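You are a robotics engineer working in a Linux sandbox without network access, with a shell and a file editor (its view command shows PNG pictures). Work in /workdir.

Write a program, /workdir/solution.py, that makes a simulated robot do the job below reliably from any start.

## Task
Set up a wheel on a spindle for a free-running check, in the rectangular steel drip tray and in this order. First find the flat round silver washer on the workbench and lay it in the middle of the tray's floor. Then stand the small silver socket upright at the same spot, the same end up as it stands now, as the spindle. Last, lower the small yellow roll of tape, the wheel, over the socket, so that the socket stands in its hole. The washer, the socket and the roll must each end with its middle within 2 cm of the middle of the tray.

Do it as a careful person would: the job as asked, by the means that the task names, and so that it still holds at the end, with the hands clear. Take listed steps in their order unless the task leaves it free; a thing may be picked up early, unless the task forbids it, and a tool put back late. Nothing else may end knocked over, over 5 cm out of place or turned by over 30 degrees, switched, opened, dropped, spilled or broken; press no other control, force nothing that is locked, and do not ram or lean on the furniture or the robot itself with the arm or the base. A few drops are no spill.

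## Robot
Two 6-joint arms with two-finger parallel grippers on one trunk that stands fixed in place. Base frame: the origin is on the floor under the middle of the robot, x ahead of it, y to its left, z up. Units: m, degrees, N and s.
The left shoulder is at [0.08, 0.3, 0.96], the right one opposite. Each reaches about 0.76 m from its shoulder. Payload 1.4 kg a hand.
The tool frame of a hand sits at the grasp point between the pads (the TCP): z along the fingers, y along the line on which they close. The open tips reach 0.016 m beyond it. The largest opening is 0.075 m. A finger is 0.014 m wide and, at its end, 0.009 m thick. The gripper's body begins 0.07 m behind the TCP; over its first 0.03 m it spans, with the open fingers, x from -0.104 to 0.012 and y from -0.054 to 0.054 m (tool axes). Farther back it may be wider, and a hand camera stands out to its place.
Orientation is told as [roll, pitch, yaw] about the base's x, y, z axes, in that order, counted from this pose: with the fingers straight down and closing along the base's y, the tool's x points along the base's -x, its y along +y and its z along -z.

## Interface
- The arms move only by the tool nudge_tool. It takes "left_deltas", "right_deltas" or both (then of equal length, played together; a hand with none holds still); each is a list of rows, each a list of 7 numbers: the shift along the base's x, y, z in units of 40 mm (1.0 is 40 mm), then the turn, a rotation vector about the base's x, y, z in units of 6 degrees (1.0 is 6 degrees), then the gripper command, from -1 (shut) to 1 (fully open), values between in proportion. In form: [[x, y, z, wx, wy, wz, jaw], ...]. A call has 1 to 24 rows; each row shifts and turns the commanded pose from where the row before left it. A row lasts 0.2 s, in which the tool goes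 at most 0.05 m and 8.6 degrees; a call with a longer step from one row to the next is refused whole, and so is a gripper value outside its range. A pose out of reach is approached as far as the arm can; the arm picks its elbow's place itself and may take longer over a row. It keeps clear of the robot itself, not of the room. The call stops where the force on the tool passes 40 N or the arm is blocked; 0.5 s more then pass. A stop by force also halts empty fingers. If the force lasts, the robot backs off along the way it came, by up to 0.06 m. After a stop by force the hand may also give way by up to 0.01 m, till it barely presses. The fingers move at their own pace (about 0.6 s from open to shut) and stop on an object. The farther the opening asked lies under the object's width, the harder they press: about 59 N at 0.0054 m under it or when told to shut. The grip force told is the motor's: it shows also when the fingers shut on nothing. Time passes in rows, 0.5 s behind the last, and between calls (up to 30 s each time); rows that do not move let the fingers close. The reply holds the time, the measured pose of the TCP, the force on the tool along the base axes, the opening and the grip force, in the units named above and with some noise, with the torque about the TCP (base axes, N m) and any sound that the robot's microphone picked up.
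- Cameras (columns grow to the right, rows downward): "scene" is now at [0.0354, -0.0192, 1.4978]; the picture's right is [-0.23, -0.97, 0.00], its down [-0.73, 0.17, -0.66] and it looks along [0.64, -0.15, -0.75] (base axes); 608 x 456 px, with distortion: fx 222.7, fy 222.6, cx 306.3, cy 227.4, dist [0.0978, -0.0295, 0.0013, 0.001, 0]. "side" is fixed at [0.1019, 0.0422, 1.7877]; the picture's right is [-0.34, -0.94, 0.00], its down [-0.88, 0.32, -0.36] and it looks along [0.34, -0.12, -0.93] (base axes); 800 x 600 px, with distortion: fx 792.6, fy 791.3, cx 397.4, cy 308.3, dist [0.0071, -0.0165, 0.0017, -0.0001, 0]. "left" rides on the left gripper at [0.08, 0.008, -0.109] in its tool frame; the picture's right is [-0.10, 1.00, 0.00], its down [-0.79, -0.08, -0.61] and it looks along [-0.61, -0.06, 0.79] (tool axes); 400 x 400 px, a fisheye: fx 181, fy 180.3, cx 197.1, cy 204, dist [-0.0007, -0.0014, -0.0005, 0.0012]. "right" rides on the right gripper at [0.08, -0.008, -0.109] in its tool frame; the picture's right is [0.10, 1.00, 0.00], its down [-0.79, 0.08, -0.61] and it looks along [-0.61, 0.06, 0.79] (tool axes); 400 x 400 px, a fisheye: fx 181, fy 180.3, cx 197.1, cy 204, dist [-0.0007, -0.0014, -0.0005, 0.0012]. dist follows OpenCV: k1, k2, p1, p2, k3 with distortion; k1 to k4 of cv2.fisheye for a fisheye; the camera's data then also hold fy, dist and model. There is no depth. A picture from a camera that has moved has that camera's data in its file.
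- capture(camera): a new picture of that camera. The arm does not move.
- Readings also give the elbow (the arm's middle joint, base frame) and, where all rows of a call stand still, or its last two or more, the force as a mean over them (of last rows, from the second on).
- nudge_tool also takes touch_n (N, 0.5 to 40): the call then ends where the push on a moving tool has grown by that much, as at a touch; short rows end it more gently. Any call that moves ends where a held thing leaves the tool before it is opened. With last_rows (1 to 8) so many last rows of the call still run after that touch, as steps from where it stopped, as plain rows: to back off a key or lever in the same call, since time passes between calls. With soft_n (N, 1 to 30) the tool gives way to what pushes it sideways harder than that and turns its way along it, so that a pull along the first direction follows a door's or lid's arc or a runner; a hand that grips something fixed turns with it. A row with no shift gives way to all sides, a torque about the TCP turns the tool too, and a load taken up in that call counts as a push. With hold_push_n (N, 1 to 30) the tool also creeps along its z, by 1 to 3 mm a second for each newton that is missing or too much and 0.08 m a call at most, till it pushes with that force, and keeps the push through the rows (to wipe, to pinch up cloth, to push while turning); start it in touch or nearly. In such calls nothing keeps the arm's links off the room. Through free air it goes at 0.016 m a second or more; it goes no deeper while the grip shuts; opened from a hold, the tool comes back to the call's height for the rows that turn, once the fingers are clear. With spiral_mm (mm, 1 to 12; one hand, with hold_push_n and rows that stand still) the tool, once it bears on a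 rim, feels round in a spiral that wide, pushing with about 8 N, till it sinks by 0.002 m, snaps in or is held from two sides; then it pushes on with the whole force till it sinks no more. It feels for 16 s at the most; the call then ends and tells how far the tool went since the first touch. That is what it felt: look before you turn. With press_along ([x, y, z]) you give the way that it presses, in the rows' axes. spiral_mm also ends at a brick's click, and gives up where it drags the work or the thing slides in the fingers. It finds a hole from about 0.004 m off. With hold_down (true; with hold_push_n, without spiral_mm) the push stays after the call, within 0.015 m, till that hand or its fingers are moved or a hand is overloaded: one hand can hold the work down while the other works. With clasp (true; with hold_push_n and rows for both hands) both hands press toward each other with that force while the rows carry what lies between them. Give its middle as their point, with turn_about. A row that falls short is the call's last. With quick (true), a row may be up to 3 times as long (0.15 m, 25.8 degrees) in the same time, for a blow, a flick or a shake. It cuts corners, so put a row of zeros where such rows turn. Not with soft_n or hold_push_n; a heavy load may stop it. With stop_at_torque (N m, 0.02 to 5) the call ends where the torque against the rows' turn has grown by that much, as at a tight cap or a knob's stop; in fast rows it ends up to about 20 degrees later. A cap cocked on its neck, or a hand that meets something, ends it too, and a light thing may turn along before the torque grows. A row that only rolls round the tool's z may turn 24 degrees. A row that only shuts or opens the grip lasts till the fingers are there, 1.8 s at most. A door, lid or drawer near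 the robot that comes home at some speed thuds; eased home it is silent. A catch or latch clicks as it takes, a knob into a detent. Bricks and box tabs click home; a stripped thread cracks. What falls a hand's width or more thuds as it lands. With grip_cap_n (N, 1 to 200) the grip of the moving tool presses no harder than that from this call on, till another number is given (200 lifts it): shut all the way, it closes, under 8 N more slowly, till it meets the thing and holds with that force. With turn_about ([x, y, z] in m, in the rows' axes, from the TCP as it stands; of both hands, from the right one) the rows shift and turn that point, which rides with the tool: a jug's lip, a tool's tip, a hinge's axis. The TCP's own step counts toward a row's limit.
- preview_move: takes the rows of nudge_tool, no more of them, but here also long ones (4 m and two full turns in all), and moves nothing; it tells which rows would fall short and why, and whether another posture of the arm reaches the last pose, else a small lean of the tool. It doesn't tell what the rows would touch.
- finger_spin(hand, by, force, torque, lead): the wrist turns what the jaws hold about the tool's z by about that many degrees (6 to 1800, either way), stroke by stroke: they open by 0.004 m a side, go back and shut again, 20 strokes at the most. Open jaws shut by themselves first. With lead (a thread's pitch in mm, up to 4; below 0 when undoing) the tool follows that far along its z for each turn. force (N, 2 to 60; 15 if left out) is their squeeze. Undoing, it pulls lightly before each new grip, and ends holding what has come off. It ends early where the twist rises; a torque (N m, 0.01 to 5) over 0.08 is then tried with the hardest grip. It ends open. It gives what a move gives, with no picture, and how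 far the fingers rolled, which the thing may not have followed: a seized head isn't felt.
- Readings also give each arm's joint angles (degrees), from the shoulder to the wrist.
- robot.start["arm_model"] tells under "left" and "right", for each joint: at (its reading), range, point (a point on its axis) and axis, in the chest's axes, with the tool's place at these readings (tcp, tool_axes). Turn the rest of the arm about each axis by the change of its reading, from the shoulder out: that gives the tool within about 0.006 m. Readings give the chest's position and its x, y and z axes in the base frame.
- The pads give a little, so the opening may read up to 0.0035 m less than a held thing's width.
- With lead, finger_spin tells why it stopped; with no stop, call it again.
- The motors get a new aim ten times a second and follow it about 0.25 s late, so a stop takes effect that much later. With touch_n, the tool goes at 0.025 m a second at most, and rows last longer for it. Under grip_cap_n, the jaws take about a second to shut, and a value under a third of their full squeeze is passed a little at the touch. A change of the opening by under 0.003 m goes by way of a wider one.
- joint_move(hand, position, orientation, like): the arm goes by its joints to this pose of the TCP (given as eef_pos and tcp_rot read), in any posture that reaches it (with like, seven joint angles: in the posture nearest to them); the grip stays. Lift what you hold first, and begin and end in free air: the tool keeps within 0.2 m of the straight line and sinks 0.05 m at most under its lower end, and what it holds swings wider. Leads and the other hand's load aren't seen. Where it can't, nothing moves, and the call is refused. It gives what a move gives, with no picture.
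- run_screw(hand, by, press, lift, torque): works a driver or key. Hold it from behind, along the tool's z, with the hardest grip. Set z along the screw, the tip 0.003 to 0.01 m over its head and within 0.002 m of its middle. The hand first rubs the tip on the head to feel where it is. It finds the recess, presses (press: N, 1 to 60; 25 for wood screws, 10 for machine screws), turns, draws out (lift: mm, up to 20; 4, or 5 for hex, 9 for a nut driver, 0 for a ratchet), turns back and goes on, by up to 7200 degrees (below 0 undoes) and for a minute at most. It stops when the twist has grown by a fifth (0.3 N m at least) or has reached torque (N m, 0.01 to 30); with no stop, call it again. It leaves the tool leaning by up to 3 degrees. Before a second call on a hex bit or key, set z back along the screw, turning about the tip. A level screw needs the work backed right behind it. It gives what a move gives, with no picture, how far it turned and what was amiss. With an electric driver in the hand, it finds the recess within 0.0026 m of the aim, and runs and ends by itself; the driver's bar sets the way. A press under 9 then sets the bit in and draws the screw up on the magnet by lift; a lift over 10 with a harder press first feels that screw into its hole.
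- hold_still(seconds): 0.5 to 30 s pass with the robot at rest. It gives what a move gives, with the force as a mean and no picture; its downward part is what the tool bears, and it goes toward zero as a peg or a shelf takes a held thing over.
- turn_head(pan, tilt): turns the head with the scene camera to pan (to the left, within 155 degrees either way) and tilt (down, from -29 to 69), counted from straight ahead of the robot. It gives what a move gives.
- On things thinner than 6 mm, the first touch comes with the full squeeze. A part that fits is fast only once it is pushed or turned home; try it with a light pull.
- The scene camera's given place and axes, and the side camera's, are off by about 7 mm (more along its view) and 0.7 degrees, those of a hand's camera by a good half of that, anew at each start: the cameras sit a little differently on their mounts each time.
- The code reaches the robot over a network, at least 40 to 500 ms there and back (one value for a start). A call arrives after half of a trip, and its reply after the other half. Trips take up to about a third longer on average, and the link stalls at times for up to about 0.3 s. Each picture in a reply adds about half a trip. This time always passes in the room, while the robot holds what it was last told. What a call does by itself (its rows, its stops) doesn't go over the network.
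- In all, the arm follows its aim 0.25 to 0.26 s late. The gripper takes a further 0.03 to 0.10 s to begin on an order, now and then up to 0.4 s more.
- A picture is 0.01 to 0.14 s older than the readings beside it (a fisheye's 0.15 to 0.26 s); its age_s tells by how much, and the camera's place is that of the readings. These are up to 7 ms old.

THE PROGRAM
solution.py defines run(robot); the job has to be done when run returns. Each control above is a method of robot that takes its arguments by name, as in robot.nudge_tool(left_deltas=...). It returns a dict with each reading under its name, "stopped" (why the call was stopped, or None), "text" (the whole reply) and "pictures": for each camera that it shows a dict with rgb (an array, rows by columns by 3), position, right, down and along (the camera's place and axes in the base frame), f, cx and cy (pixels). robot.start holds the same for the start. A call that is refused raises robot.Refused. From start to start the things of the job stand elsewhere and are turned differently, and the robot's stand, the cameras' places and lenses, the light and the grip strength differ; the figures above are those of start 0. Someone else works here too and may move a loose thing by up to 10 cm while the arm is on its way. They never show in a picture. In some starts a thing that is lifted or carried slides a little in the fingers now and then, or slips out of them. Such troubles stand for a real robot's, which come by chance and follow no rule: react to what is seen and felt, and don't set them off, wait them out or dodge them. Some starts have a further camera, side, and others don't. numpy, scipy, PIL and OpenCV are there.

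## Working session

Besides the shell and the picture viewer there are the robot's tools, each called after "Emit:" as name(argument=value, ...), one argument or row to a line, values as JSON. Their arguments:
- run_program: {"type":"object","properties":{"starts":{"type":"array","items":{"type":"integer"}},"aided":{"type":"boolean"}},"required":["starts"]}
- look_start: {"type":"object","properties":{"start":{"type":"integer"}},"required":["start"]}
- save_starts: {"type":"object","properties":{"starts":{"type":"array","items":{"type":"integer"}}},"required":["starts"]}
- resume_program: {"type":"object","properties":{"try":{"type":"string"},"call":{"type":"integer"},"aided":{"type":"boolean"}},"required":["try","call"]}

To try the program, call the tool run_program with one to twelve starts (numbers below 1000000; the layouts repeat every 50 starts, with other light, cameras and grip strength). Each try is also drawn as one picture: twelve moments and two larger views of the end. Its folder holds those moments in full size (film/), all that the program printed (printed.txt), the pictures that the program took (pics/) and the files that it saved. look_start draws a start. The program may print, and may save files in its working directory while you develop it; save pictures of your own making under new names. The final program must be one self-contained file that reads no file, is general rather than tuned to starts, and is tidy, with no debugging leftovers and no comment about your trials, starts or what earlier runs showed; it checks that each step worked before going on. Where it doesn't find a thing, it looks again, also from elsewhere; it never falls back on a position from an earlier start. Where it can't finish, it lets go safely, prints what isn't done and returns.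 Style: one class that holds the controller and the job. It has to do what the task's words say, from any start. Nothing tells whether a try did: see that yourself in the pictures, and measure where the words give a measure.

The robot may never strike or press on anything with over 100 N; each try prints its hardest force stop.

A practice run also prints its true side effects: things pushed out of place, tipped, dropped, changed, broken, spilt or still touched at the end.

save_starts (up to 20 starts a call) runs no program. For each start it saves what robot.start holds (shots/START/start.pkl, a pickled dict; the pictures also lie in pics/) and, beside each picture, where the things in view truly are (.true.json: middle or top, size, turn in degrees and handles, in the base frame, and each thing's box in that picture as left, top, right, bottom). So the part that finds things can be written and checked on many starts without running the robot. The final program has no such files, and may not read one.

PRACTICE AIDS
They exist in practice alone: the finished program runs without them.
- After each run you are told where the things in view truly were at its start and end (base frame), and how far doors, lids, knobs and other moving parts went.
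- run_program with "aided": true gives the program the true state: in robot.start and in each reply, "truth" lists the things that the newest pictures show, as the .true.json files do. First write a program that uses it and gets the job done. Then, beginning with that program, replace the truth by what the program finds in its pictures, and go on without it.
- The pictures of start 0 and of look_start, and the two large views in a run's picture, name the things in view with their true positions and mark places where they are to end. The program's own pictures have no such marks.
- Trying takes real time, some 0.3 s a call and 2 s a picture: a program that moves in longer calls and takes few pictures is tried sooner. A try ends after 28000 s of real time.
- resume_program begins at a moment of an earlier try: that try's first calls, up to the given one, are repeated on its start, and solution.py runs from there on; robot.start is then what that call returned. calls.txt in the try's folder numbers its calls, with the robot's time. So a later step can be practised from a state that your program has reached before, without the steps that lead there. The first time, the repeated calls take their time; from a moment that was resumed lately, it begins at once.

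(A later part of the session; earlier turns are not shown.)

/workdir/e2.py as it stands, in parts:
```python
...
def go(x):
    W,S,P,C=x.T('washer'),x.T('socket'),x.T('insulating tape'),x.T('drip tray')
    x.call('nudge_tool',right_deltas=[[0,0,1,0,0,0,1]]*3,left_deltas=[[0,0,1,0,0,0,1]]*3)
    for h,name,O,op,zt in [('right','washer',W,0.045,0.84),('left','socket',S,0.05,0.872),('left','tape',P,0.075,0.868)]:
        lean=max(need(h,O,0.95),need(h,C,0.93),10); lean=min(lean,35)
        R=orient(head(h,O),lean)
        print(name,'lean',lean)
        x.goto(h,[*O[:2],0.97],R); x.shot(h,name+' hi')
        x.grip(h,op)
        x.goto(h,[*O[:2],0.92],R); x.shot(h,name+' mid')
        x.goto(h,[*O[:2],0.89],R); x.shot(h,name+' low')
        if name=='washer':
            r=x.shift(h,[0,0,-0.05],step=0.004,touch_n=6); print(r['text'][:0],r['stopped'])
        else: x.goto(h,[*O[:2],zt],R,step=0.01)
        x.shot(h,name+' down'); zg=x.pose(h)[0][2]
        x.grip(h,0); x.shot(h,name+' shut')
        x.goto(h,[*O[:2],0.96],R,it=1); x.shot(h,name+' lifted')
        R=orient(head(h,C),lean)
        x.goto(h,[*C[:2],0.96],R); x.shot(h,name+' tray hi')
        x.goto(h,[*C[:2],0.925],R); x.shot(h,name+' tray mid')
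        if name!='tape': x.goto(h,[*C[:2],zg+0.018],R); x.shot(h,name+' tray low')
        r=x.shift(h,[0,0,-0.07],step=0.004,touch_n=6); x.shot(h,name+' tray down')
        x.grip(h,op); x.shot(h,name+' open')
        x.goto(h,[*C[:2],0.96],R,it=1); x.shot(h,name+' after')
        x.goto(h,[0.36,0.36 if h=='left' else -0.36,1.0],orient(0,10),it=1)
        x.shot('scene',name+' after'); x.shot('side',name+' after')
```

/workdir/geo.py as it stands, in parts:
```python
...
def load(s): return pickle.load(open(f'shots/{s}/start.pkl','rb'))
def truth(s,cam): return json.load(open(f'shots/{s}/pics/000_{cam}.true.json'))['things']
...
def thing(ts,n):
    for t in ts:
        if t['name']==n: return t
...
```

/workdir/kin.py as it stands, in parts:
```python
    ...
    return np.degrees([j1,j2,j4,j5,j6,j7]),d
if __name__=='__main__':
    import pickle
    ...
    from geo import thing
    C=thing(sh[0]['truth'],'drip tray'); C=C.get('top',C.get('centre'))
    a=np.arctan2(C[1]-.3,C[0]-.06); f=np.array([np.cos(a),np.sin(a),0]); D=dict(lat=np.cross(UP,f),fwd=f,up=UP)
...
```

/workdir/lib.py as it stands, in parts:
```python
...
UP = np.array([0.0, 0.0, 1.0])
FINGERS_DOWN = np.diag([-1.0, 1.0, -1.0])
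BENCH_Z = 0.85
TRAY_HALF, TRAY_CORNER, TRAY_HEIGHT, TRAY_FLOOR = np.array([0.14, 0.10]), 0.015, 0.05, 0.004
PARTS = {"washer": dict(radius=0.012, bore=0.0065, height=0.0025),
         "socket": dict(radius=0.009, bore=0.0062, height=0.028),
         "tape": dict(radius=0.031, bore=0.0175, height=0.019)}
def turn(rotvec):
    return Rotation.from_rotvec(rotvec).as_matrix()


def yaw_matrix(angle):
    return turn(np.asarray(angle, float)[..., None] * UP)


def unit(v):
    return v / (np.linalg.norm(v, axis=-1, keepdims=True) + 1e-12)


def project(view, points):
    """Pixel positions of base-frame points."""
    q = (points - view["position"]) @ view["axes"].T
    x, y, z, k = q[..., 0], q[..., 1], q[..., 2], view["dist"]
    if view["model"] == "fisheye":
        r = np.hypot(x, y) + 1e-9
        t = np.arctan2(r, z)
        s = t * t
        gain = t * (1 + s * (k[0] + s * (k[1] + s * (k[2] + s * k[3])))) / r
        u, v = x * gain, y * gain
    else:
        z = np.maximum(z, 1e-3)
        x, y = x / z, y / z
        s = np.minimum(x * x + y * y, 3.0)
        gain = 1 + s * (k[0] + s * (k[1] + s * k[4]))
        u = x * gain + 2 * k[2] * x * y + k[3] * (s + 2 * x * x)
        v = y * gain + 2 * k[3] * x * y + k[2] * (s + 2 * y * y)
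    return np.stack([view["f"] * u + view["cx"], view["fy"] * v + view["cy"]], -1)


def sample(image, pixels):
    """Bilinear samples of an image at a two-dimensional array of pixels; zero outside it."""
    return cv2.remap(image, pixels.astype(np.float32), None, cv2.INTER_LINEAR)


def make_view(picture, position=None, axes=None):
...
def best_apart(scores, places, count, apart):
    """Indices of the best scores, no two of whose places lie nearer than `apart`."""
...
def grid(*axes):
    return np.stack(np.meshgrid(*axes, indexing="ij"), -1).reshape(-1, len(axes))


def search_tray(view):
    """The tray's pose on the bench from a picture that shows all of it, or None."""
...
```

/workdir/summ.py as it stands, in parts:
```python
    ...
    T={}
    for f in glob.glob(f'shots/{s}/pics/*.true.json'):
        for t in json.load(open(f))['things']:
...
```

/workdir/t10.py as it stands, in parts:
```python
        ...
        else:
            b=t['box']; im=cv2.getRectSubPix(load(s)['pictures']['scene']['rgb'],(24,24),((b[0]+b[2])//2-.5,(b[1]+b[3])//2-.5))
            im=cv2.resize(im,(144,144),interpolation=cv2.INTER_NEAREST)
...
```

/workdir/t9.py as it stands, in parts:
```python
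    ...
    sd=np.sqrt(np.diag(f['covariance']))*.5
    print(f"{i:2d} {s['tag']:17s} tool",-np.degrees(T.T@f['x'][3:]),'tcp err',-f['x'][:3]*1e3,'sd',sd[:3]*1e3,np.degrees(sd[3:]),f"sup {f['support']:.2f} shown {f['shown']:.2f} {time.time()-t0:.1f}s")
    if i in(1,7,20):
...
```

View /workdir/v/a.png

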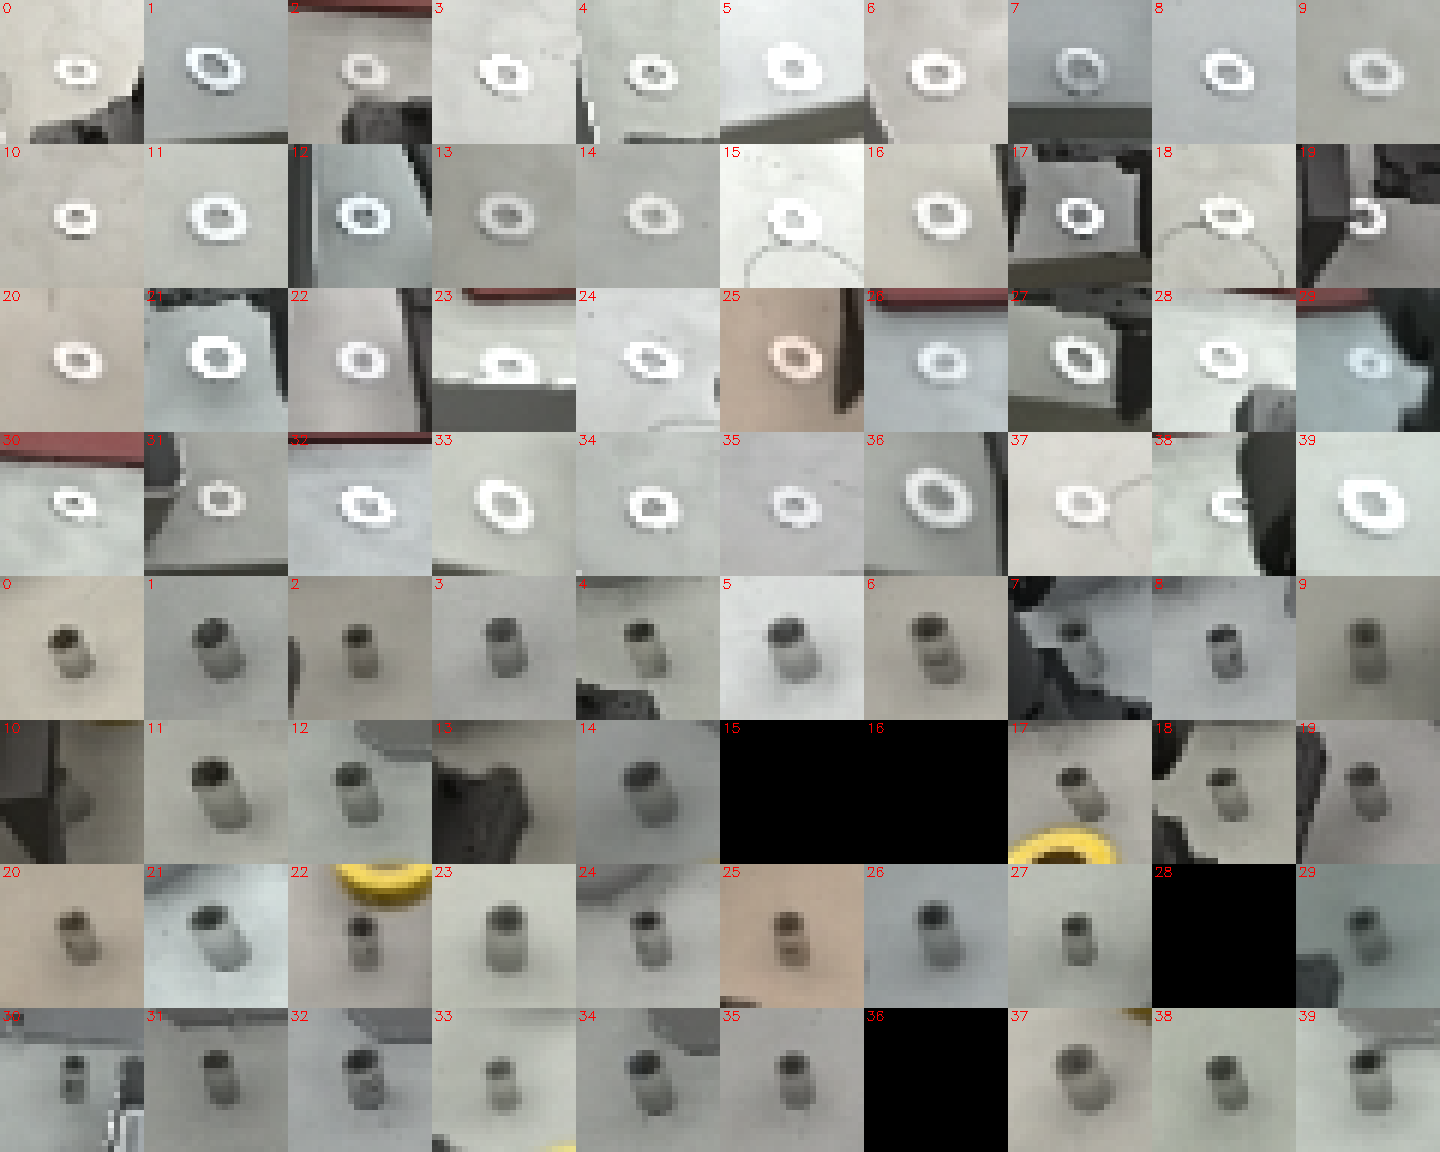

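```bash
cd /workdir && cat > p1.py <<'EOF'
from lib import *
from geo import truth,thing
import glob,json
ARM_BASE={"left":np.array([0.06,0.3,0.96]),"right":np.array([0.06,-0.3,0.96])}
def tool_axes(heading,lean): return yaw_matrix(heading)@turn(np.asarray(lean)[...,None]*[0,-1,0])@FINGERS_DOWN
def dot(a,b): return (a*b).sum(-1)
def joints(hand,tcp,axes):
    x,y,z=np.moveaxis(axes,-1,0)
    w=tcp-0.1664*z-0.044*x-ARM_BASE[hand]
    out=unit(w*[1,1,0]); n=np.cross(UP,out); u=unit(z-dot(z,n)[...,None]*n); a6=np.cross(u,n)
    q=w-0.074*u; r,h=dot(q,out)-0.02,q[...,2]; d=np.hypot(r,h)
    el=np.arccos(np.clip((d*d-0.264**2-0.2523**2)/(2*0.264*0.2523),-1,1))
    j2=np.arctan2(r,h)-np.arctan2(0.2523*np.sin(el),0.264+0.2523*np.cos(el)); j4=el+0.24
    j5=np.arctan2(-u[...,2],dot(u,out))+np.pi/2-j2-j4
    return np.stack([np.arctan2(w[...,1],w[...,0]),j2,j4,j5,np.arcsin(dot(z,n)),np.arctan2(dot(a6,y),-dot(a6,x))],-1),d
def spheres(opening):
    S=[]
    for s in(-1,1):
        y=opening/2
        S+=[(0,s*(y+.004),.0095,.0065),(0,s*(y+.005),-.008,.007),(-.003,s*(y+.009),-.03,.009),(-.005,s*(y+.015),-.052,.011),(-.02,s*(y+.004),-.006,.006),(-.04,s*(y+.005),-.028,.007),(-.065,s*(y+.006),-.052,.008)]
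    S+=[(x,y,-.085,.018) for x in(-.004,-.046,-.088) for y in(-.04,0,.04)]
    S+=[(x,0,-.112,.011) for x in(.02,.04,.06)]+[(.087,0,-.118,.021),(-.044,0,-.14,.04)]
    return np.array(S)
GRIP=dict(washer=(.0095,.0065,.042),socket=(.006,.016,.045),tape=(.006,.013,.075))
def layout(s):
    T={}
    for f in glob.glob(f'shots/{s}/pics/*.true.json'):
        for t in json.load(open(f))['things']:
            if 'centre' in t: T[(t['name'],round(t['centre'][0],2),round(t['centre'][1],2))]=t
    T=list(T.values()); g=lambda n:[t for t in T if t['name']==n]
    off=None
    for n,p in(('sponge',(.69,.37)),('scouring pad',(.695,-.405)),('steel parts dish',(.75,.51))):
        if g(n): off=np.array(g(n)[0]['centre'][:2])-p
    P={n:np.r_[g(m)[0]['centre'][:2],.85] for n,m in(('washer','washer'),('socket','socket'),('tape','insulating tape')) if g(m)}
    tr=g('drip tray')[0]
    cl=np.array([(.69,.225,.037,.12),(.8,.24,.037,.12),(.755,.015,.06,.29),(.69,-.185,.03,.11),(.75,-.275,.03,.11),(.805,-.19,.03,.11),(.69,.37,.05,.032),(.75,.51,.075,.042)]); cl[:,:2]+=off
    return P,np.r_[tr['centre'][:2],.85],np.radians(tr['yaw']),cl,off
def cyl(p,c): return np.min([np.hypot(np.maximum(np.hypot(p[...,0]-x,p[...,1]-y)-r,0),np.maximum(p[...,2]-.85-h,0)) for x,y,r,h in c],0)
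def wall(p,C,yaw):
    q=(p-C)@yaw_matrix(yaw); d=np.abs(q[...,:2])-TRAY_HALF
    return np.hypot(np.linalg.norm(np.maximum(d,0),axis=-1)+np.minimum(d.max(-1),0),np.maximum(q[...,2]-.05,0))
LEANS=np.radians(np.arange(0,57,4)); TURNS=np.radians(np.arange(-60,61,10))
def costs(hand,name,spot,C,yaw,others,cl):
    v=spot-ARM_BASE[hand]; H=np.arctan2(v[1],v[0])+TURNS[None]+0*LEANS[:,None]; L=LEANS[:,None]+0*H
    A=tool_axes(H,L); g,h,op=GRIP[name]; tcp=spot+h*UP-g*A[...,2]
    S=spheres(op); p=tcp[...,None,:]+S[:,:3]@np.swapaxes(A,-1,-2)
    gap=wall(p,C,yaw)
    if others: gap=np.minimum(gap,cyl(p,others))
    gap=np.minimum(gap,np.where(S[:,0]>.01,p[...,2]-.85+.008,1))
    gap=(gap-S[:,3]).min(-1); cg=(cyl(p,cl)-S[:,3]).min(-1)
    j,d=joints(hand,tcp+(0.85+.07-spot[2])*UP,A); j0,d0=joints(hand,tcp,A)
    lim=np.radians(88)-np.maximum(np.abs(j[...,3]),np.abs(j0[...,3]))
    c=np.where((d<.505)&(gap>.006)&(lim>.08),0,np.inf)+(np.maximum(.025-gap,0)/.01)**2+(np.maximum(d-.47,0)/.02)**2+(TURNS/.7)**2+((L-.35)/.35)**2
    k=c.argmin(1); r=np.arange(len(LEANS)); return c[r,k],TURNS[k],gap[r,k],cg[r,k],d[r,k]
if __name__=='__main__':
  for s in range(40):
    P,C,yaw,cl,off=layout(s); out=f'{s:2d} {off.round(2)} '
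    for name in('washer','socket','tape'):
        if name not in P: out+=f'| {name} ? '; continue
        oth=[(*P[n][:2],PARTS[n]['radius'],PARTS[n]['height']) for n in list(PARTS)[list(PARTS).index(name)+1:] if n in P]; best=[]
        for h in ARM_BASE:
            a=costs(h,name,P[name],C,yaw,oth,cl); b=costs(h,name,C+.004*UP,C,yaw,oth,cl); t=a[0]+b[0]; k=t.argmin()
            best.append((t[k],f"{h[0]} {np.degrees(LEANS[k]):2.0f} t{np.degrees(a[1][k]):3.0f},{np.degrees(b[1][k]):3.0f} g{a[2][k]*1e3:3.0f},{b[2][k]*1e3:2.0f} c{a[3][k]*1e3:3.0f},{b[3][k]*1e3:3.0f}"))
        t,d=min(best); out+=f'| {t:4.1f} '+(d if t<99 else ' '*len(d))
    print(out)
EOF
python3 p1.py
```

```text
Traceback (most recent call last):
  File "/workdir/p1.py", line 62, in <module>
    a=costs(h,name,P[name],C,yaw,oth,cl); b=costs(h,name,C+.004*UP,C,yaw,oth,cl); t=a[0]+b[0]; k=t.argmin()
  File "/workdir/p1.py", line 45, in costs
    A=tool_axes(H,L); g,h,op=GRIP[name]; tcp=spot+h*UP-g*A[...,2]
  File "/workdir/p1.py", line 5, in tool_axes
    def tool_axes(heading,lean): return yaw_matrix(heading)@turn(np.asarray(lean)[...,None]*[0,-1,0])@FINGERS_DOWN
                                        ~~~~~~~~~~^^^^^^^^^
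  File "/workdir/lib.py", line 19, in yaw_matrix
    return turn(np.asarray(angle, float)[..., None] * UP)
  File "/workdir/lib.py", line 15, in turn
    return Rotation.from_rotvec(rotvec).as_matrix()
           ~~~~~~~~~~~~~~~~~~~~^^^^^^^^
  File "scipy/spatial/transform/_rotation.pyx", line 1280, in scipy.spatial.transform._rotation.Rotation.from_rotvec
ValueError: Expected `rot_vec` to have shape (3,) or (N, 3), got (15, 13, 3)
```

```bash
cd /workdir && python3 - <<'EOF'
s=open('lib.py').read()
s=s.replace("    return Rotation.from_rotvec(rotvec).as_matrix()\n","    return Rotation.from_rotvec(np.reshape(rotvec, (-1, 3))).as_matrix().reshape(np.shape(rotvec) + (3,))\n")
open('lib.py','w').write(s)
EOF
python3 p1.py
```

```text
 0 [0. 0.] |  0.0 r 20 t  0,  0 g 27,30 c121,122|  3.6 l 40 t-20, 20 g 27,16 c 43,179|  3.7 l 36 t  0, 20 g 49,19 c151,169Traceback (most recent call last):
  File "/workdir/p1.py", line 57, in <module>
    P,C,yaw,cl,off=layout(s); out=f'{s:2d} {off.round(2)} '
                   ~~~~~~^^^
  File "/workdir/p1.py", line 35, in layout
    tr=g('drip tray')[0]
       ~~~~~~~~~~~~~~^^^
IndexError: list index out of range
```

```bash
cd /workdir && sed -i "s/            if 'centre' in t: T/            t.setdefault('centre',t.get('top'))\n            if t['centre']: T/" p1.py && python3 p1.py
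```

```text
 0 [0. 0.] |  0.0 r 20 t  0,  0 g 27,30 c121,122|  3.6 l 40 t-20, 20 g 27,16 c 43,179|  3.7 l 36 t  0, 20 g 49,19 c151,169
 1 [0. 0.] |  0.0 r 20 t  0,  0 g 84,33 c276, 94|  7.9 r 48 t  0,-20 g 21,13 c144,160|  8.8 r 48 t-20,-20 g 18,11 c124,160
 2 [0.  0.1] |  1.0 r 32 t  0,-20 g 26,23 c100,116|  3.6 l 40 t-20, 20 g 26,16 c 50,130|  3.7 l 36 t  0, 20 g 49,19 c153,120
 3 [0.05 0.1 ] |  0.8 r 28 t  0,-10 g 65,20 c177,127|  3.2 l 40 t  0, 20 g 34,18 c193,164|  3.5 l 40 t  0, 20 g 39,16 c231,164
 4 [0.  0.1] |  1.0 r 24 t 20,  0 g 17,26 c183, 96|  7.8 l 44 t-20, 20 g 32, 9 c 27,125|  8.1 l 44 t  0, 20 g 29, 7 c181,123
 5 [0.   0.05] |  1.8 r 28 t 20,  0 g 14,25 c303,150|  5.7 r 44 t  0,-10 g 32,17 c126,180|  5.1 r 44 t  0,-10 g 29,15 c202,180
 6 [0.05 0.05] |  1.0 r 28 t 20,  0 g 19,26 c147,122|  inf                               |  8.8 r 48 t  0,-10 g 18,11 c206,166
 7 [0.   0.15] |  2.3 r 36 t  0,-20 g 46,17 c289,106|  1.5 l 32 t  0, 10 g 62,21 c 12,115|  1.0 l 28 t-10, 10 g 26,23 c125,105Traceback (most recent call last):
  File "/workdir/p1.py", line 58, in <module>
    P,C,yaw,cl,off=layout(s); out=f'{s:2d} {off.round(2)} '
                   ~~~~~~^^^
  File "/workdir/p1.py", line 37, in layout
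    cl=np.array([(.69,.225,.037,.12),(.8,.24,.037,.12),(.755,.015,.06,.29),(.69,-.185,.03,.11),(.75,-.275,.03,.11),(.805,-.19,.03,.11),(.69,.37,.05,.032),(.75,.51,.075,.042)]); cl[:,:2]+=off
                                                                                                                                                                                 ^^^^^^^^^^^^^
numpy._core._exceptions._UFuncOutputCastingError: Cannot cast ufunc 'add' output from dtype('O') to dtype('float64') with casting rule 'same_kind'
```

```bash
cd /workdir && python3 - <<'EOF'
s=open('p1.py').read()
s=s.replace("    P={n:np.r_","""    if off is None:
        c=np.array([t['centre'][:2] for t in g('filter bowl')] or [[9,9]]); off=c[c[:,0].argmin()]-(.69,.225)
        if off[0]>1: c=np.array([t['centre'][:2] for t in g('metal sleeve')] or [[.79,-.035]]); off=c[c[:,0].argmin()]-(.69,-.185)
    P={n:np.r_""")
open('p1.py','w').write(s)
EOF
python3 p1.py | tail -32
```

```text
 8 [0.1  0.15] |  inf                               |  inf                               |  3.7 l 40 t-10, 10 g 23,17 c174,157
 9 [0.  0.1] |  0.1 r 24 t  0,  0 g 47,23 c162, 99|  2.3 l 36 t  0, 20 g 19,19 c132,139|  2.7 l 36 t-20, 20 g 19,18 c226,138
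10 [0.  0.1] |  0.1 r 24 t  0,  0 g 75,29 c162,126|  0.3 l 28 t  0,  0 g 35,25 c150,140|  0.4 l 28 t  0,  0 g 37,22 c 77,139
11 [0.  0.1] |  0.0 r 20 t  0,  0 g 41,30 c228,100|  1.9 l 36 t  0, 20 g 28,23 c 61,141|  2.0 l 36 t  0, 20 g 49,20 c192,141
12 [0.  0.1] |  6.7 r 36 t 60,-30 g 10,18 c162,144|  1.7 l 36 t  0, 10 g 31,20 c 49,132|  1.8 l 36 t  0, 10 g 47,19 c124,132
13 [-0.05  0.1 ] |  0.1 r 20 t 10,  0 g 24,31 c108, 63|  2.2 l 36 t  0, 30 g 25,23 c 16,112|  2.3 l 36 t  0, 30 g 49,20 c 77,111
14 [-0.05  0.1 ] |  0.0 r 20 t  0,  0 g 56,31 c155,109|  2.3 l 28 t  0,-10 g 33,24 c 31,122|  2.2 l 28 t  0,-10 g 69,21 c112,121
15 [-0.05  0.1 ] |  0.0 r 20 t  0,  0 g 84,39 c221,106|  1.5 l 28 t  0, 10 g 72,23 c 57,119|  1.6 l 28 t  0, 10 g 67,21 c 82,118
16 [0.   0.15] |  0.2 r 24 t  0, 10 g 50,28 c207,106|  0.7 l 28 t  0,  0 g 61,24 c 72,115|  0.7 l 28 t  0, 10 g 37,26 c179,119
17 [0.05 0.15] |  0.9 r 28 t  0,-20 g 65,22 c320,140|  3.0 l 40 t  0, 10 g 22,17 c 44,150|  2.9 l 36 t  0, 10 g 49,19 c 98,141
18 [0.05 0.15] |  3.8 r 40 t  0,-20 g 35,14 c260,131|  2.6 l 40 t  0, 20 g 41,19 c 48,146|  2.0 l 36 t  0, 10 g 34,18 c166,137
19 [-0.05  0.1 ] |  0.0 r 20 t  0,  0 g 81,30 c169,100|  0.3 l 24 t  0,  0 g 54,27 c 37,108|  0.2 l 24 t  0,  0 g 67,24 c180,107
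20 [0.   0.05] |  0.0 r 20 t  0,  0 g 69,34 c264, 93|  8.3 l 48 t  0, 30 g 21, 8 c139,155|  8.9 l 44 t  0, 30 g 29, 8 c200,150
21 [0.   0.05] |  0.0 r 20 t  0,  0 g 47,34 c207,113|  5.4 l 40 t  0,-20 g 42,15 c 18,136|  5.8 l 40 t  0,-20 g 39,13 c155,136
22 [0.  0.1] |  1.0 r 20 t  0,  0 g 15,30 c154,118|  1.0 l 32 t  0, 20 g 24,24 c143,153|  1.3 l 32 t-10, 20 g 22,22 c 73,153
23 [0.05 0.05] |  5.9 r 36 t  0,-10 g  9,20 c 95,184|  3.5 r 40 t-20,-10 g 26,20 c161,192|  inf                               
24 [0.1 0.1] |  1.7 r 32 t  0,-10 g 56,23 c213,186| 14.0 l 52 t  0, 30 g 11, 8 c 34,210| 10.3 l 48 t  0, 20 g 18, 7 c243,199
25 [0.  0.1] |  0.1 r 24 t  0, 10 g 62,28 c209,144|  0.2 l 24 t  0,  0 g 45,29 c 77,145|  0.2 l 24 t  0,  0 g 53,26 c166,145
26 [0.05 0.05] |  3.5 r 40 t  0,-20 g 32,17 c 99,171|  6.1 l 40 t  0, 20 g 42,14 c101,172|  6.5 l 44 t  0, 30 g 24,14 c196,184
27 [0.05 0.1 ] |  1.0 r 28 t  0,-20 g 65,20 c299,158|  0.9 l 32 t  0, 10 g 24,24 c150,177|  0.9 l 32 t  0, 10 g 59,23 c116,177
28 [0.  0.1] |  0.8 r 32 t  0,-10 g 56,24 c101,140|  0.4 l 28 t  0,  0 g 52,22 c 58,145|  0.5 l 24 t  0,  0 g 47,29 c148,136
29 [0.05 0.05] |  2.8 r 40 t  0,-10 g 35,17 c114,158|  7.9 l 40 t 10, 30 g 22, 9 c 98,173|  7.9 l 40 t  0, 30 g 39, 8 c206,173
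30 [0.05 0.05] |  4.3 r 40 t  0,-20 g 35,17 c120,146|  inf                               |  9.0 l 48 t  0, 20 g 18, 7 c103,160
31 [0.05 0.05] |  6.1 r 16 t-60,  0 g  8,40 c259,109|  inf                               |  5.0 r 44 t-10,-10 g 25,15 c183,175
32 [0.  0.1] |  0.9 r 32 t  0,-10 g 56,22 c123,137|  2.1 l 36 t  0, 30 g 34,21 c 59,159|  2.2 l 28 t  0,-10 g 35,23 c185,124
33 [0.05 0.1 ] |  2.0 r 36 t  0,-20 g 46,18 c260,140|  2.6 l 36 t  0, 20 g 37,23 c 50,154|  2.6 l 36 t  0, 20 g 49,20 c121,153
34 [0.  0.1] |  0.0 r 20 t  0,  0 g 30,34 c141,128|  3.2 l 32 t  0,  0 g 49,15 c 42,145|  3.2 l 32 t  0,  0 g 59,13 c214,144
35 [0.   0.15] |  0.0 r 20 t  0,  0 g 63,32 c180,109|  2.1 l 32 t  0,-10 g 38,15 c105,126|  2.1 l 28 t  0,-10 g 69,22 c187,120
36 [0.05 0.15] |  0.7 r 28 t  0,  0 g 24,26 c274,123|  4.9 l 40 t  0, 30 g 42,13 c142,162|  5.4 l 40 t  0, 30 g 39,10 c263,161
37 [0.   0.05] |  0.0 r 20 t  0,  0 g 60,31 c213,112|  6.4 l 44 t  0, 20 g 32,11 c136,156|  6.7 l 44 t  0, 20 g 29, 9 c110,155
38 [0.   0.05] |  0.7 r 32 t  0,  0 g 56,23 c142,133|  2.4 r 40 t  0,-10 g 29,20 c217,156|  9.9 l 48 t  0, 40 g 18, 8 c208,176
39 [0.05 0.1 ] |  1.2 r 32 t  0,  0 g 56,21 c274,120|  6.7 l 40 t 10, 30 g 17,16 c 70,153|  4.8 l 40 t  0, 30 g 39,14 c174,152
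```

```bash
cd /workdir && cat > p2.py <<'EOF'
from lib import *
def ring(radius,height,count,first=0,last=360):
    a=np.radians(first+(np.arange(count)+0.5)*(last-first)/count)
    return np.c_[radius*np.cos(a),radius*np.sin(a),np.full(count,height)]
def facing(view,centres):
    to=view["position"]-centres
    return yaw_matrix(np.arctan2(to[...,1],to[...,0]))
def shade_pattern(name):
    r,b,h=(PARTS[name][k] for k in("radius","bore","height"))
    if name=="socket":
        zones=[(ring(0.003,h,6),-1),(np.vstack([ring(r,z,2,-50,50) for z in(0.005,0.01,0.015,0.02)]),-0.45)]
        for gap in(0.006,0.012): zones+=[(ring(r+gap,0,5,-90,90),0),(ring(r+gap,h,5,90,270),0),(ring(r+gap,h/2,2),0)]
    else:
        zones=[(ring((r+b)/2,h,14),1),(ring(b/4,h,4),0)]
        for gap in(0.006,0.011): zones+=[(ring(r+gap,0,6,-90,90),0),(ring(r+gap,h,6,90,270),0)]
    return np.vstack([z[0] for z in zones]),np.concatenate([np.full(len(z[0]),z[1],float) for z in zones])
def shade_scores(view,name,centres):
    points,values=shade_pattern(name); values=unit(values-values.mean())
    image=cv2.GaussianBlur(view["yellow" if name=="tape" else "grey"],(0,0),0.4); out=[]
    for i in range(0,len(centres),8000):
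        c=centres[i:i+8000]
        s=sample(image,project(view,points@np.swapaxes(facing(view,c),1,2)+c[:,None]))
        s-=s.mean(1,keepdims=True)
        out.append(s@values/np.sqrt((s*s).sum(1)+len(values)*(15 if name=='tape' else 3)**2))
    return np.concatenate(out)
if __name__=='__main__':
    from geo import load,truth,thing
    import time
    G=grid(np.arange(0.28,0.86,0.003),np.arange(-0.65,0.65,0.003),[BENCH_Z])
    for s in range(40):
        v=make_view(load(s)['pictures']['scene']); out=f'{s:2d}'; t0=time.time()
        for name,tn in(('washer','washer'),('socket','socket'),('tape','insulating tape')):
            t=thing(truth(s,'scene'),tn); sc=shade_scores(v,name,G); ids=best_apart(sc,G,6,0.03)
            d=[np.linalg.norm(G[i,:2]-t['centre'][:2]) if t else 9 for i in ids]; k=np.argmin(d)
            o=[i for i,e in zip(ids,d) if e>.03][0]
            out+=f" | {name} "+(f"rank {k} sc {sc[ids[k]]:.2f} err {d[k]*1e3:2.0f}" if d[k]<.03 else ' '*21 if not t else 'MISSED'+' '*15)+f" oth {sc[o]:.2f} ({G[o,0]:.2f},{G[o,1]:5.2f})"
        print(out,f'{time.time()-t0:.1f}')
EOF
python3 p2.py
```

```text
 0 | washer rank 0 sc 0.89 err  2 oth 0.68 (0.82,-0.30) | socket rank 0 sc 0.99 err  9 oth 0.89 (0.47, 0.19) | tape rank 0 sc 0.94 err  9 oth 0.57 (0.70,-0.64) 2.4
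 1 | washer rank 0 sc 0.96 err  9 oth 0.78 (0.38,-0.64) | socket rank 0 sc 0.97 err  1 oth 0.87 (0.78, 0.02) | tape rank 0 sc 0.95 err  4 oth 0.55 (0.70,-0.65) 2.2
 2 | washer rank 0 sc 0.88 err 16 oth 0.80 (0.76,-0.09) | socket rank 0 sc 0.98 err  9 oth 0.80 (0.44, 0.28) | tape rank 0 sc 0.79 err  9 oth 0.42 (0.31,-0.35) 2.4
 3 | washer rank 0 sc 0.90 err 25 oth 0.76 (0.45,-0.58) | socket rank 0 sc 0.96 err 20 oth 0.81 (0.58, 0.52) | tape rank 0 sc 0.79 err 20 oth 0.56 (0.76,-0.56) 2.6
 4 | washer rank 0 sc 0.93 err 12 oth 0.77 (0.81,-0.18) | socket rank 0 sc 0.93 err  2 oth 0.85 (0.77, 0.13) | tape rank 0 sc 0.72 err  5 oth 0.56 (0.68,-0.53) 2.4
 5 | washer rank 2 sc 0.67 err  9 oth 0.76 (0.74,-0.14) | socket rank 0 sc 0.97 err  5 oth 0.90 (0.42, 0.21) | tape rank 0 sc 0.97 err  6 oth 0.57 (0.69,-0.57) 2.2
 6 | washer rank 0 sc 0.95 err 10 oth 0.71 (0.82,-0.15) | socket rank 0 sc 0.98 err 14 oth 0.87 (0.50, 0.19) | tape rank 0 sc 0.95 err 14 oth 0.56 (0.76,-0.59) 2.2
 7 | washer rank 2 sc 0.63 err  9 oth 0.73 (0.82,-0.15) | socket MISSED                oth 0.84 (0.43, 0.27) | tape rank 0 sc 0.88 err 12 oth 0.46 (0.32,-0.34) 2.5
 8 | washer rank 0 sc 0.94 err 24 oth 0.62 (0.78, 0.55) | socket rank 0 sc 0.98 err 25 oth 0.81 (0.80, 0.58) | tape rank 0 sc 0.78 err 21 oth 0.54 (0.81,-0.46) 2.2
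 9 | washer rank 0 sc 0.97 err 19 oth 0.76 (0.78,-0.09) | socket rank 0 sc 0.92 err 20 oth 0.90 (0.44, 0.16) | tape rank 0 sc 0.95 err 20 oth 0.54 (0.72,-0.53) 2.0
10 | washer rank 0 sc 0.94 err  8 oth 0.68 (0.82,-0.20) | socket rank 3 sc 0.78 err 14 oth 0.83 (0.77, 0.12) | tape rank 0 sc 0.94 err  8 oth 0.55 (0.68,-0.56) 2.0
11 | washer rank 0 sc 0.95 err 10 oth 0.66 (0.45,-0.55) | socket rank 0 sc 0.99 err  9 oth 0.82 (0.71, 0.12) | tape rank 1 sc 0.51 err  4 oth 0.56 (0.68,-0.53) 2.0
12 | washer rank 0 sc 0.95 err  8 oth 0.77 (0.75,-0.10) | socket rank 0 sc 0.97 err  4 oth 0.88 (0.53, 0.18) | tape rank 0 sc 0.96 err  6 oth 0.41 (0.32,-0.37) 2.0
13 | washer rank 0 sc 0.93 err 13 oth 0.75 (0.70,-0.10) | socket MISSED                oth 0.83 (0.67, 0.12) | tape rank 0 sc 0.55 err 11 oth 0.55 (0.66,-0.55) 2.1
14 | washer rank 0 sc 0.97 err  8 oth 0.77 (0.69,-0.10) | socket rank 0 sc 0.97 err  2 oth 0.89 (0.47, 0.19) | tape rank 0 sc 0.96 err  2 oth 0.51 (0.65,-0.55) 2.2
15 | washer rank 1 sc 0.76 err  1 oth 0.77 (0.69,-0.10) | socket MISSED                oth 0.88 (0.51, 0.12) | tape rank 0 sc 0.95 err  4 oth 0.58 (0.63,-0.55) 2.2
16 | washer rank 0 sc 0.93 err  8 oth 0.77 (0.80,-0.13) | socket MISSED                oth 0.85 (0.69, 0.17) | tape rank 0 sc 0.95 err 10 oth 0.39 (0.31,-0.33) 2.2
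17 | washer rank 0 sc 0.96 err 21 oth 0.66 (0.83,-0.03) | socket rank 0 sc 0.96 err 24 oth 0.82 (0.45, 0.29) | tape rank 0 sc 0.57 err 25 oth 0.42 (0.63, 0.34) 2.4
18 | washer rank 0 sc 0.93 err 10 oth 0.67 (0.81,-0.03) | socket rank 0 sc 0.98 err 11 oth 0.82 (0.55, 0.58) | tape rank 0 sc 0.84 err  6 oth 0.56 (0.74,-0.49) 2.3
19 | washer rank 2 sc 0.70 err 21 oth 0.73 (0.73,-0.18) | socket rank 0 sc 0.93 err 18 oth 0.88 (0.36, 0.23) | tape rank 0 sc 0.96 err 11 oth 0.55 (0.61, 0.48) 1.9
20 | washer rank 0 sc 0.96 err 14 oth 0.80 (0.76,-0.17) | socket rank 0 sc 0.97 err 15 oth 0.84 (0.72, 0.06) | tape rank 0 sc 0.81 err 16 oth 0.54 (0.69,-0.61) 2.1
21 | washer rank 0 sc 0.95 err 11 oth 0.76 (0.83,-0.24) | socket rank 0 sc 0.97 err 14 oth 0.89 (0.51, 0.13) | tape rank 0 sc 0.96 err 11 oth 0.53 (0.70, 0.40) 2.2
22 | washer rank 0 sc 0.95 err 10 oth 0.69 (0.76,-0.11) | socket rank 0 sc 0.90 err  6 oth 0.83 (0.79, 0.12) | tape rank 0 sc 0.92 err 10 oth 0.42 (0.30,-0.36) 2.1
23 | washer rank 0 sc 0.67 err 15 oth 0.65 (0.80, 0.60) | socket rank 0 sc 0.97 err 15 oth 0.86 (0.81, 0.07) | tape rank 0 sc 0.75 err 15 oth 0.56 (0.74,-0.60) 2.0
24 | washer rank 0 sc 0.86 err 17 oth 0.78 (0.86,-0.11) | socket rank 0 sc 0.95 err  9 oth 0.83 (0.79,-0.00) | tape rank 0 sc 0.63 err 23 oth 0.55 (0.79,-0.57) 2.1
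25 | washer rank 0 sc 0.81 err  6 oth 0.72 (0.81,-0.19) | socket rank 0 sc 0.97 err  7 oth 0.81 (0.78, 0.11) | tape rank 0 sc 0.82 err  5 oth 0.40 (0.70, 0.45) 1.7
26 | washer rank 0 sc 0.92 err  7 oth 0.70 (0.81,-0.16) | socket rank 0 sc 0.98 err  3 oth 0.85 (0.51, 0.11) | tape rank 0 sc 0.96 err  4 oth 0.47 (0.33,-0.38) 1.8
27 | washer rank 0 sc 0.82 err 19 oth 0.68 (0.42,-0.37) | socket rank 0 sc 0.95 err 17 oth 0.82 (0.84, 0.14) | tape rank 4 sc 0.41 err 26 oth 0.54 (0.79,-0.58) 1.8
28 | washer rank 1 sc 0.74 err 14 oth 0.74 (0.73,-0.09) | socket MISSED                oth 0.89 (0.69, 0.12) | tape rank 0 sc 0.94 err 10 oth 0.46 (0.30,-0.34) 1.8
29 | washer rank 0 sc 0.88 err 15 oth 0.68 (0.78,-0.15) | socket rank 0 sc 0.95 err 13 oth 0.85 (0.80, 0.07) | tape rank 0 sc 0.67 err 20 oth 0.54 (0.74,-0.64) 2.0
30 | washer rank 0 sc 0.88 err 15 oth 0.83 (0.79,-0.14) | socket rank 0 sc 0.92 err 14 oth 0.83 (0.43, 0.28) | tape rank 0 sc 0.92 err 10 oth 0.53 (0.73,-0.58) 2.0
31 | washer rank 0 sc 0.90 err 11 oth 0.71 (0.80,-0.14) | socket rank 0 sc 0.98 err 11 oth 0.85 (0.75, 0.07) | tape rank 0 sc 0.94 err  9 oth 0.54 (0.74,-0.56) 1.9
32 | washer rank 0 sc 0.97 err 15 oth 0.80 (0.73,-0.09) | socket rank 0 sc 0.95 err 15 oth 0.89 (0.44, 0.17) | tape rank 0 sc 0.97 err 14 oth 0.54 (0.67,-0.54) 1.9
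33 | washer rank 0 sc 0.96 err 11 oth 0.72 (0.79,-0.09) | socket rank 0 sc 0.97 err  4 oth 0.83 (0.55, 0.25) | tape rank 0 sc 0.93 err  6 oth 0.45 (0.33,-0.35) 1.9
34 | washer rank 0 sc 0.94 err  8 oth 0.71 (0.82,-0.19) | socket rank 0 sc 0.96 err  1 oth 0.84 (0.71, 0.12) | tape rank 0 sc 0.89 err  4 oth 0.58 (0.71,-0.54) 1.8
35 | washer rank 0 sc 0.95 err 10 oth 0.74 (0.73,-0.03) | socket rank 0 sc 0.98 err 14 oth 0.85 (0.75, 0.18) | tape rank 0 sc 0.79 err 12 oth 0.54 (0.67,-0.49) 1.9
36 | washer rank 0 sc 0.90 err 15 oth 0.71 (0.82,-0.04) | socket MISSED                oth 0.90 (0.45, 0.19) | tape rank 0 sc 0.95 err 11 oth 0.46 (0.35,-0.33) 1.9
37 | washer rank 0 sc 0.91 err  1 oth 0.71 (0.75,-0.15) | socket rank 0 sc 0.96 err  2 oth 0.84 (0.43, 0.29) | tape rank 0 sc 0.94 err  5 oth 0.55 (0.68,-0.60) 2.1
38 | washer MISSED                oth 0.75 (0.75,-0.14) | socket rank 0 sc 0.97 err  8 oth 0.89 (0.78, 0.08) | tape rank 0 sc 0.86 err  6 oth 0.56 (0.70,-0.57) 2.0
39 | washer rank 0 sc 0.94 err 11 oth 0.85 (0.81,-0.10) | socket rank 0 sc 0.93 err  4 oth 0.83 (0.76, 0.11) | tape rank 0 sc 0.94 err  6 oth 0.56 (0.76,-0.54) 1.9
```

```bash
cd /workdir && cat > p3.py <<'EOF'
from p2 import *
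from geo import load,truth,thing
CELL=0.005; XS=np.arange(0.25,0.95,CELL); YS=np.arange(-0.7,0.7,CELL)
def silhouette(view,points):
    m=np.zeros(view["grey"].shape,np.uint8)
    cv2.fillConvexPoly(m,cv2.convexHull(np.round(project(view,points)).astype(np.int32)),1); return m
def bench_map(view,tray):
    cells=grid(XS,YS,[BENCH_Z]).reshape(len(XS),len(YS),3); px=project(view,cells)
    img=np.log(cv2.medianBlur(view["rgb"],3).astype(np.float32)+20)
    g=np.abs(cv2.morphologyEx(img,cv2.MORPH_GRADIENT,np.ones((3,3)))).max(2)
    plain=(sample(g,px)<0.09).astype(np.uint8)
    box=grid([-1,1],[-1,1],[0,1])*[*(TRAY_HALF+0.005),TRAY_HEIGHT]@tray["rotation"].T+tray["centre"]
    hid=sample(silhouette(view,box),px)>0
    plain[hid]=0
    plain=cv2.morphologyEx(plain,cv2.MORPH_OPEN,cv2.getStructuringElement(cv2.MORPH_ELLIPSE,(5,5)))
    n,lab=cv2.connectedComponents(plain,connectivity=4)
    near=cv2.dilate(hid.astype(np.uint8),np.ones((13,13)))>0
    cnt=np.bincount(lab[near],minlength=n); cnt[0]=0
    col=sample(img,px); ref=np.median(col[lab==cnt.argmax()],0)
    good=[k for k in range(1,n) if cnt[k] and np.abs(np.median(col[(lab==k)&near],0)-ref).max()<0.3]
    bench=np.isin(lab,good)
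    obst=(np.cumsum(bench|hid,0)>0)&~bench&~hid
    return sample(view["rgb"],px),bench,obst
if __name__=='__main__':
    import sys
    ims=[]
    for s in map(int,sys.argv[1:]):
        v=make_view(load(s)['pictures']['scene']); im,b,o=bench_map(v,search_tray(v))
        im=im.astype(float); im[b]=im[b]*.7+[0,70,0]; im[o]=im[o]*.7+[70,0,0]
        ims.append(cv2.resize(im[::-1,::-1].astype(np.uint8),None,fx=1.9,fy=1.9,interpolation=cv2.INTER_NEAREST))
    cv2.imwrite('v/a.png',np.vstack([np.hstack(ims[i:i+3]) for i in range(0,len(ims),3)])[...,::-1])
EOF
python3 p3.py 0 1 5 7 8 13 15 21 23 24 25 29
```

```text
(no output)
```

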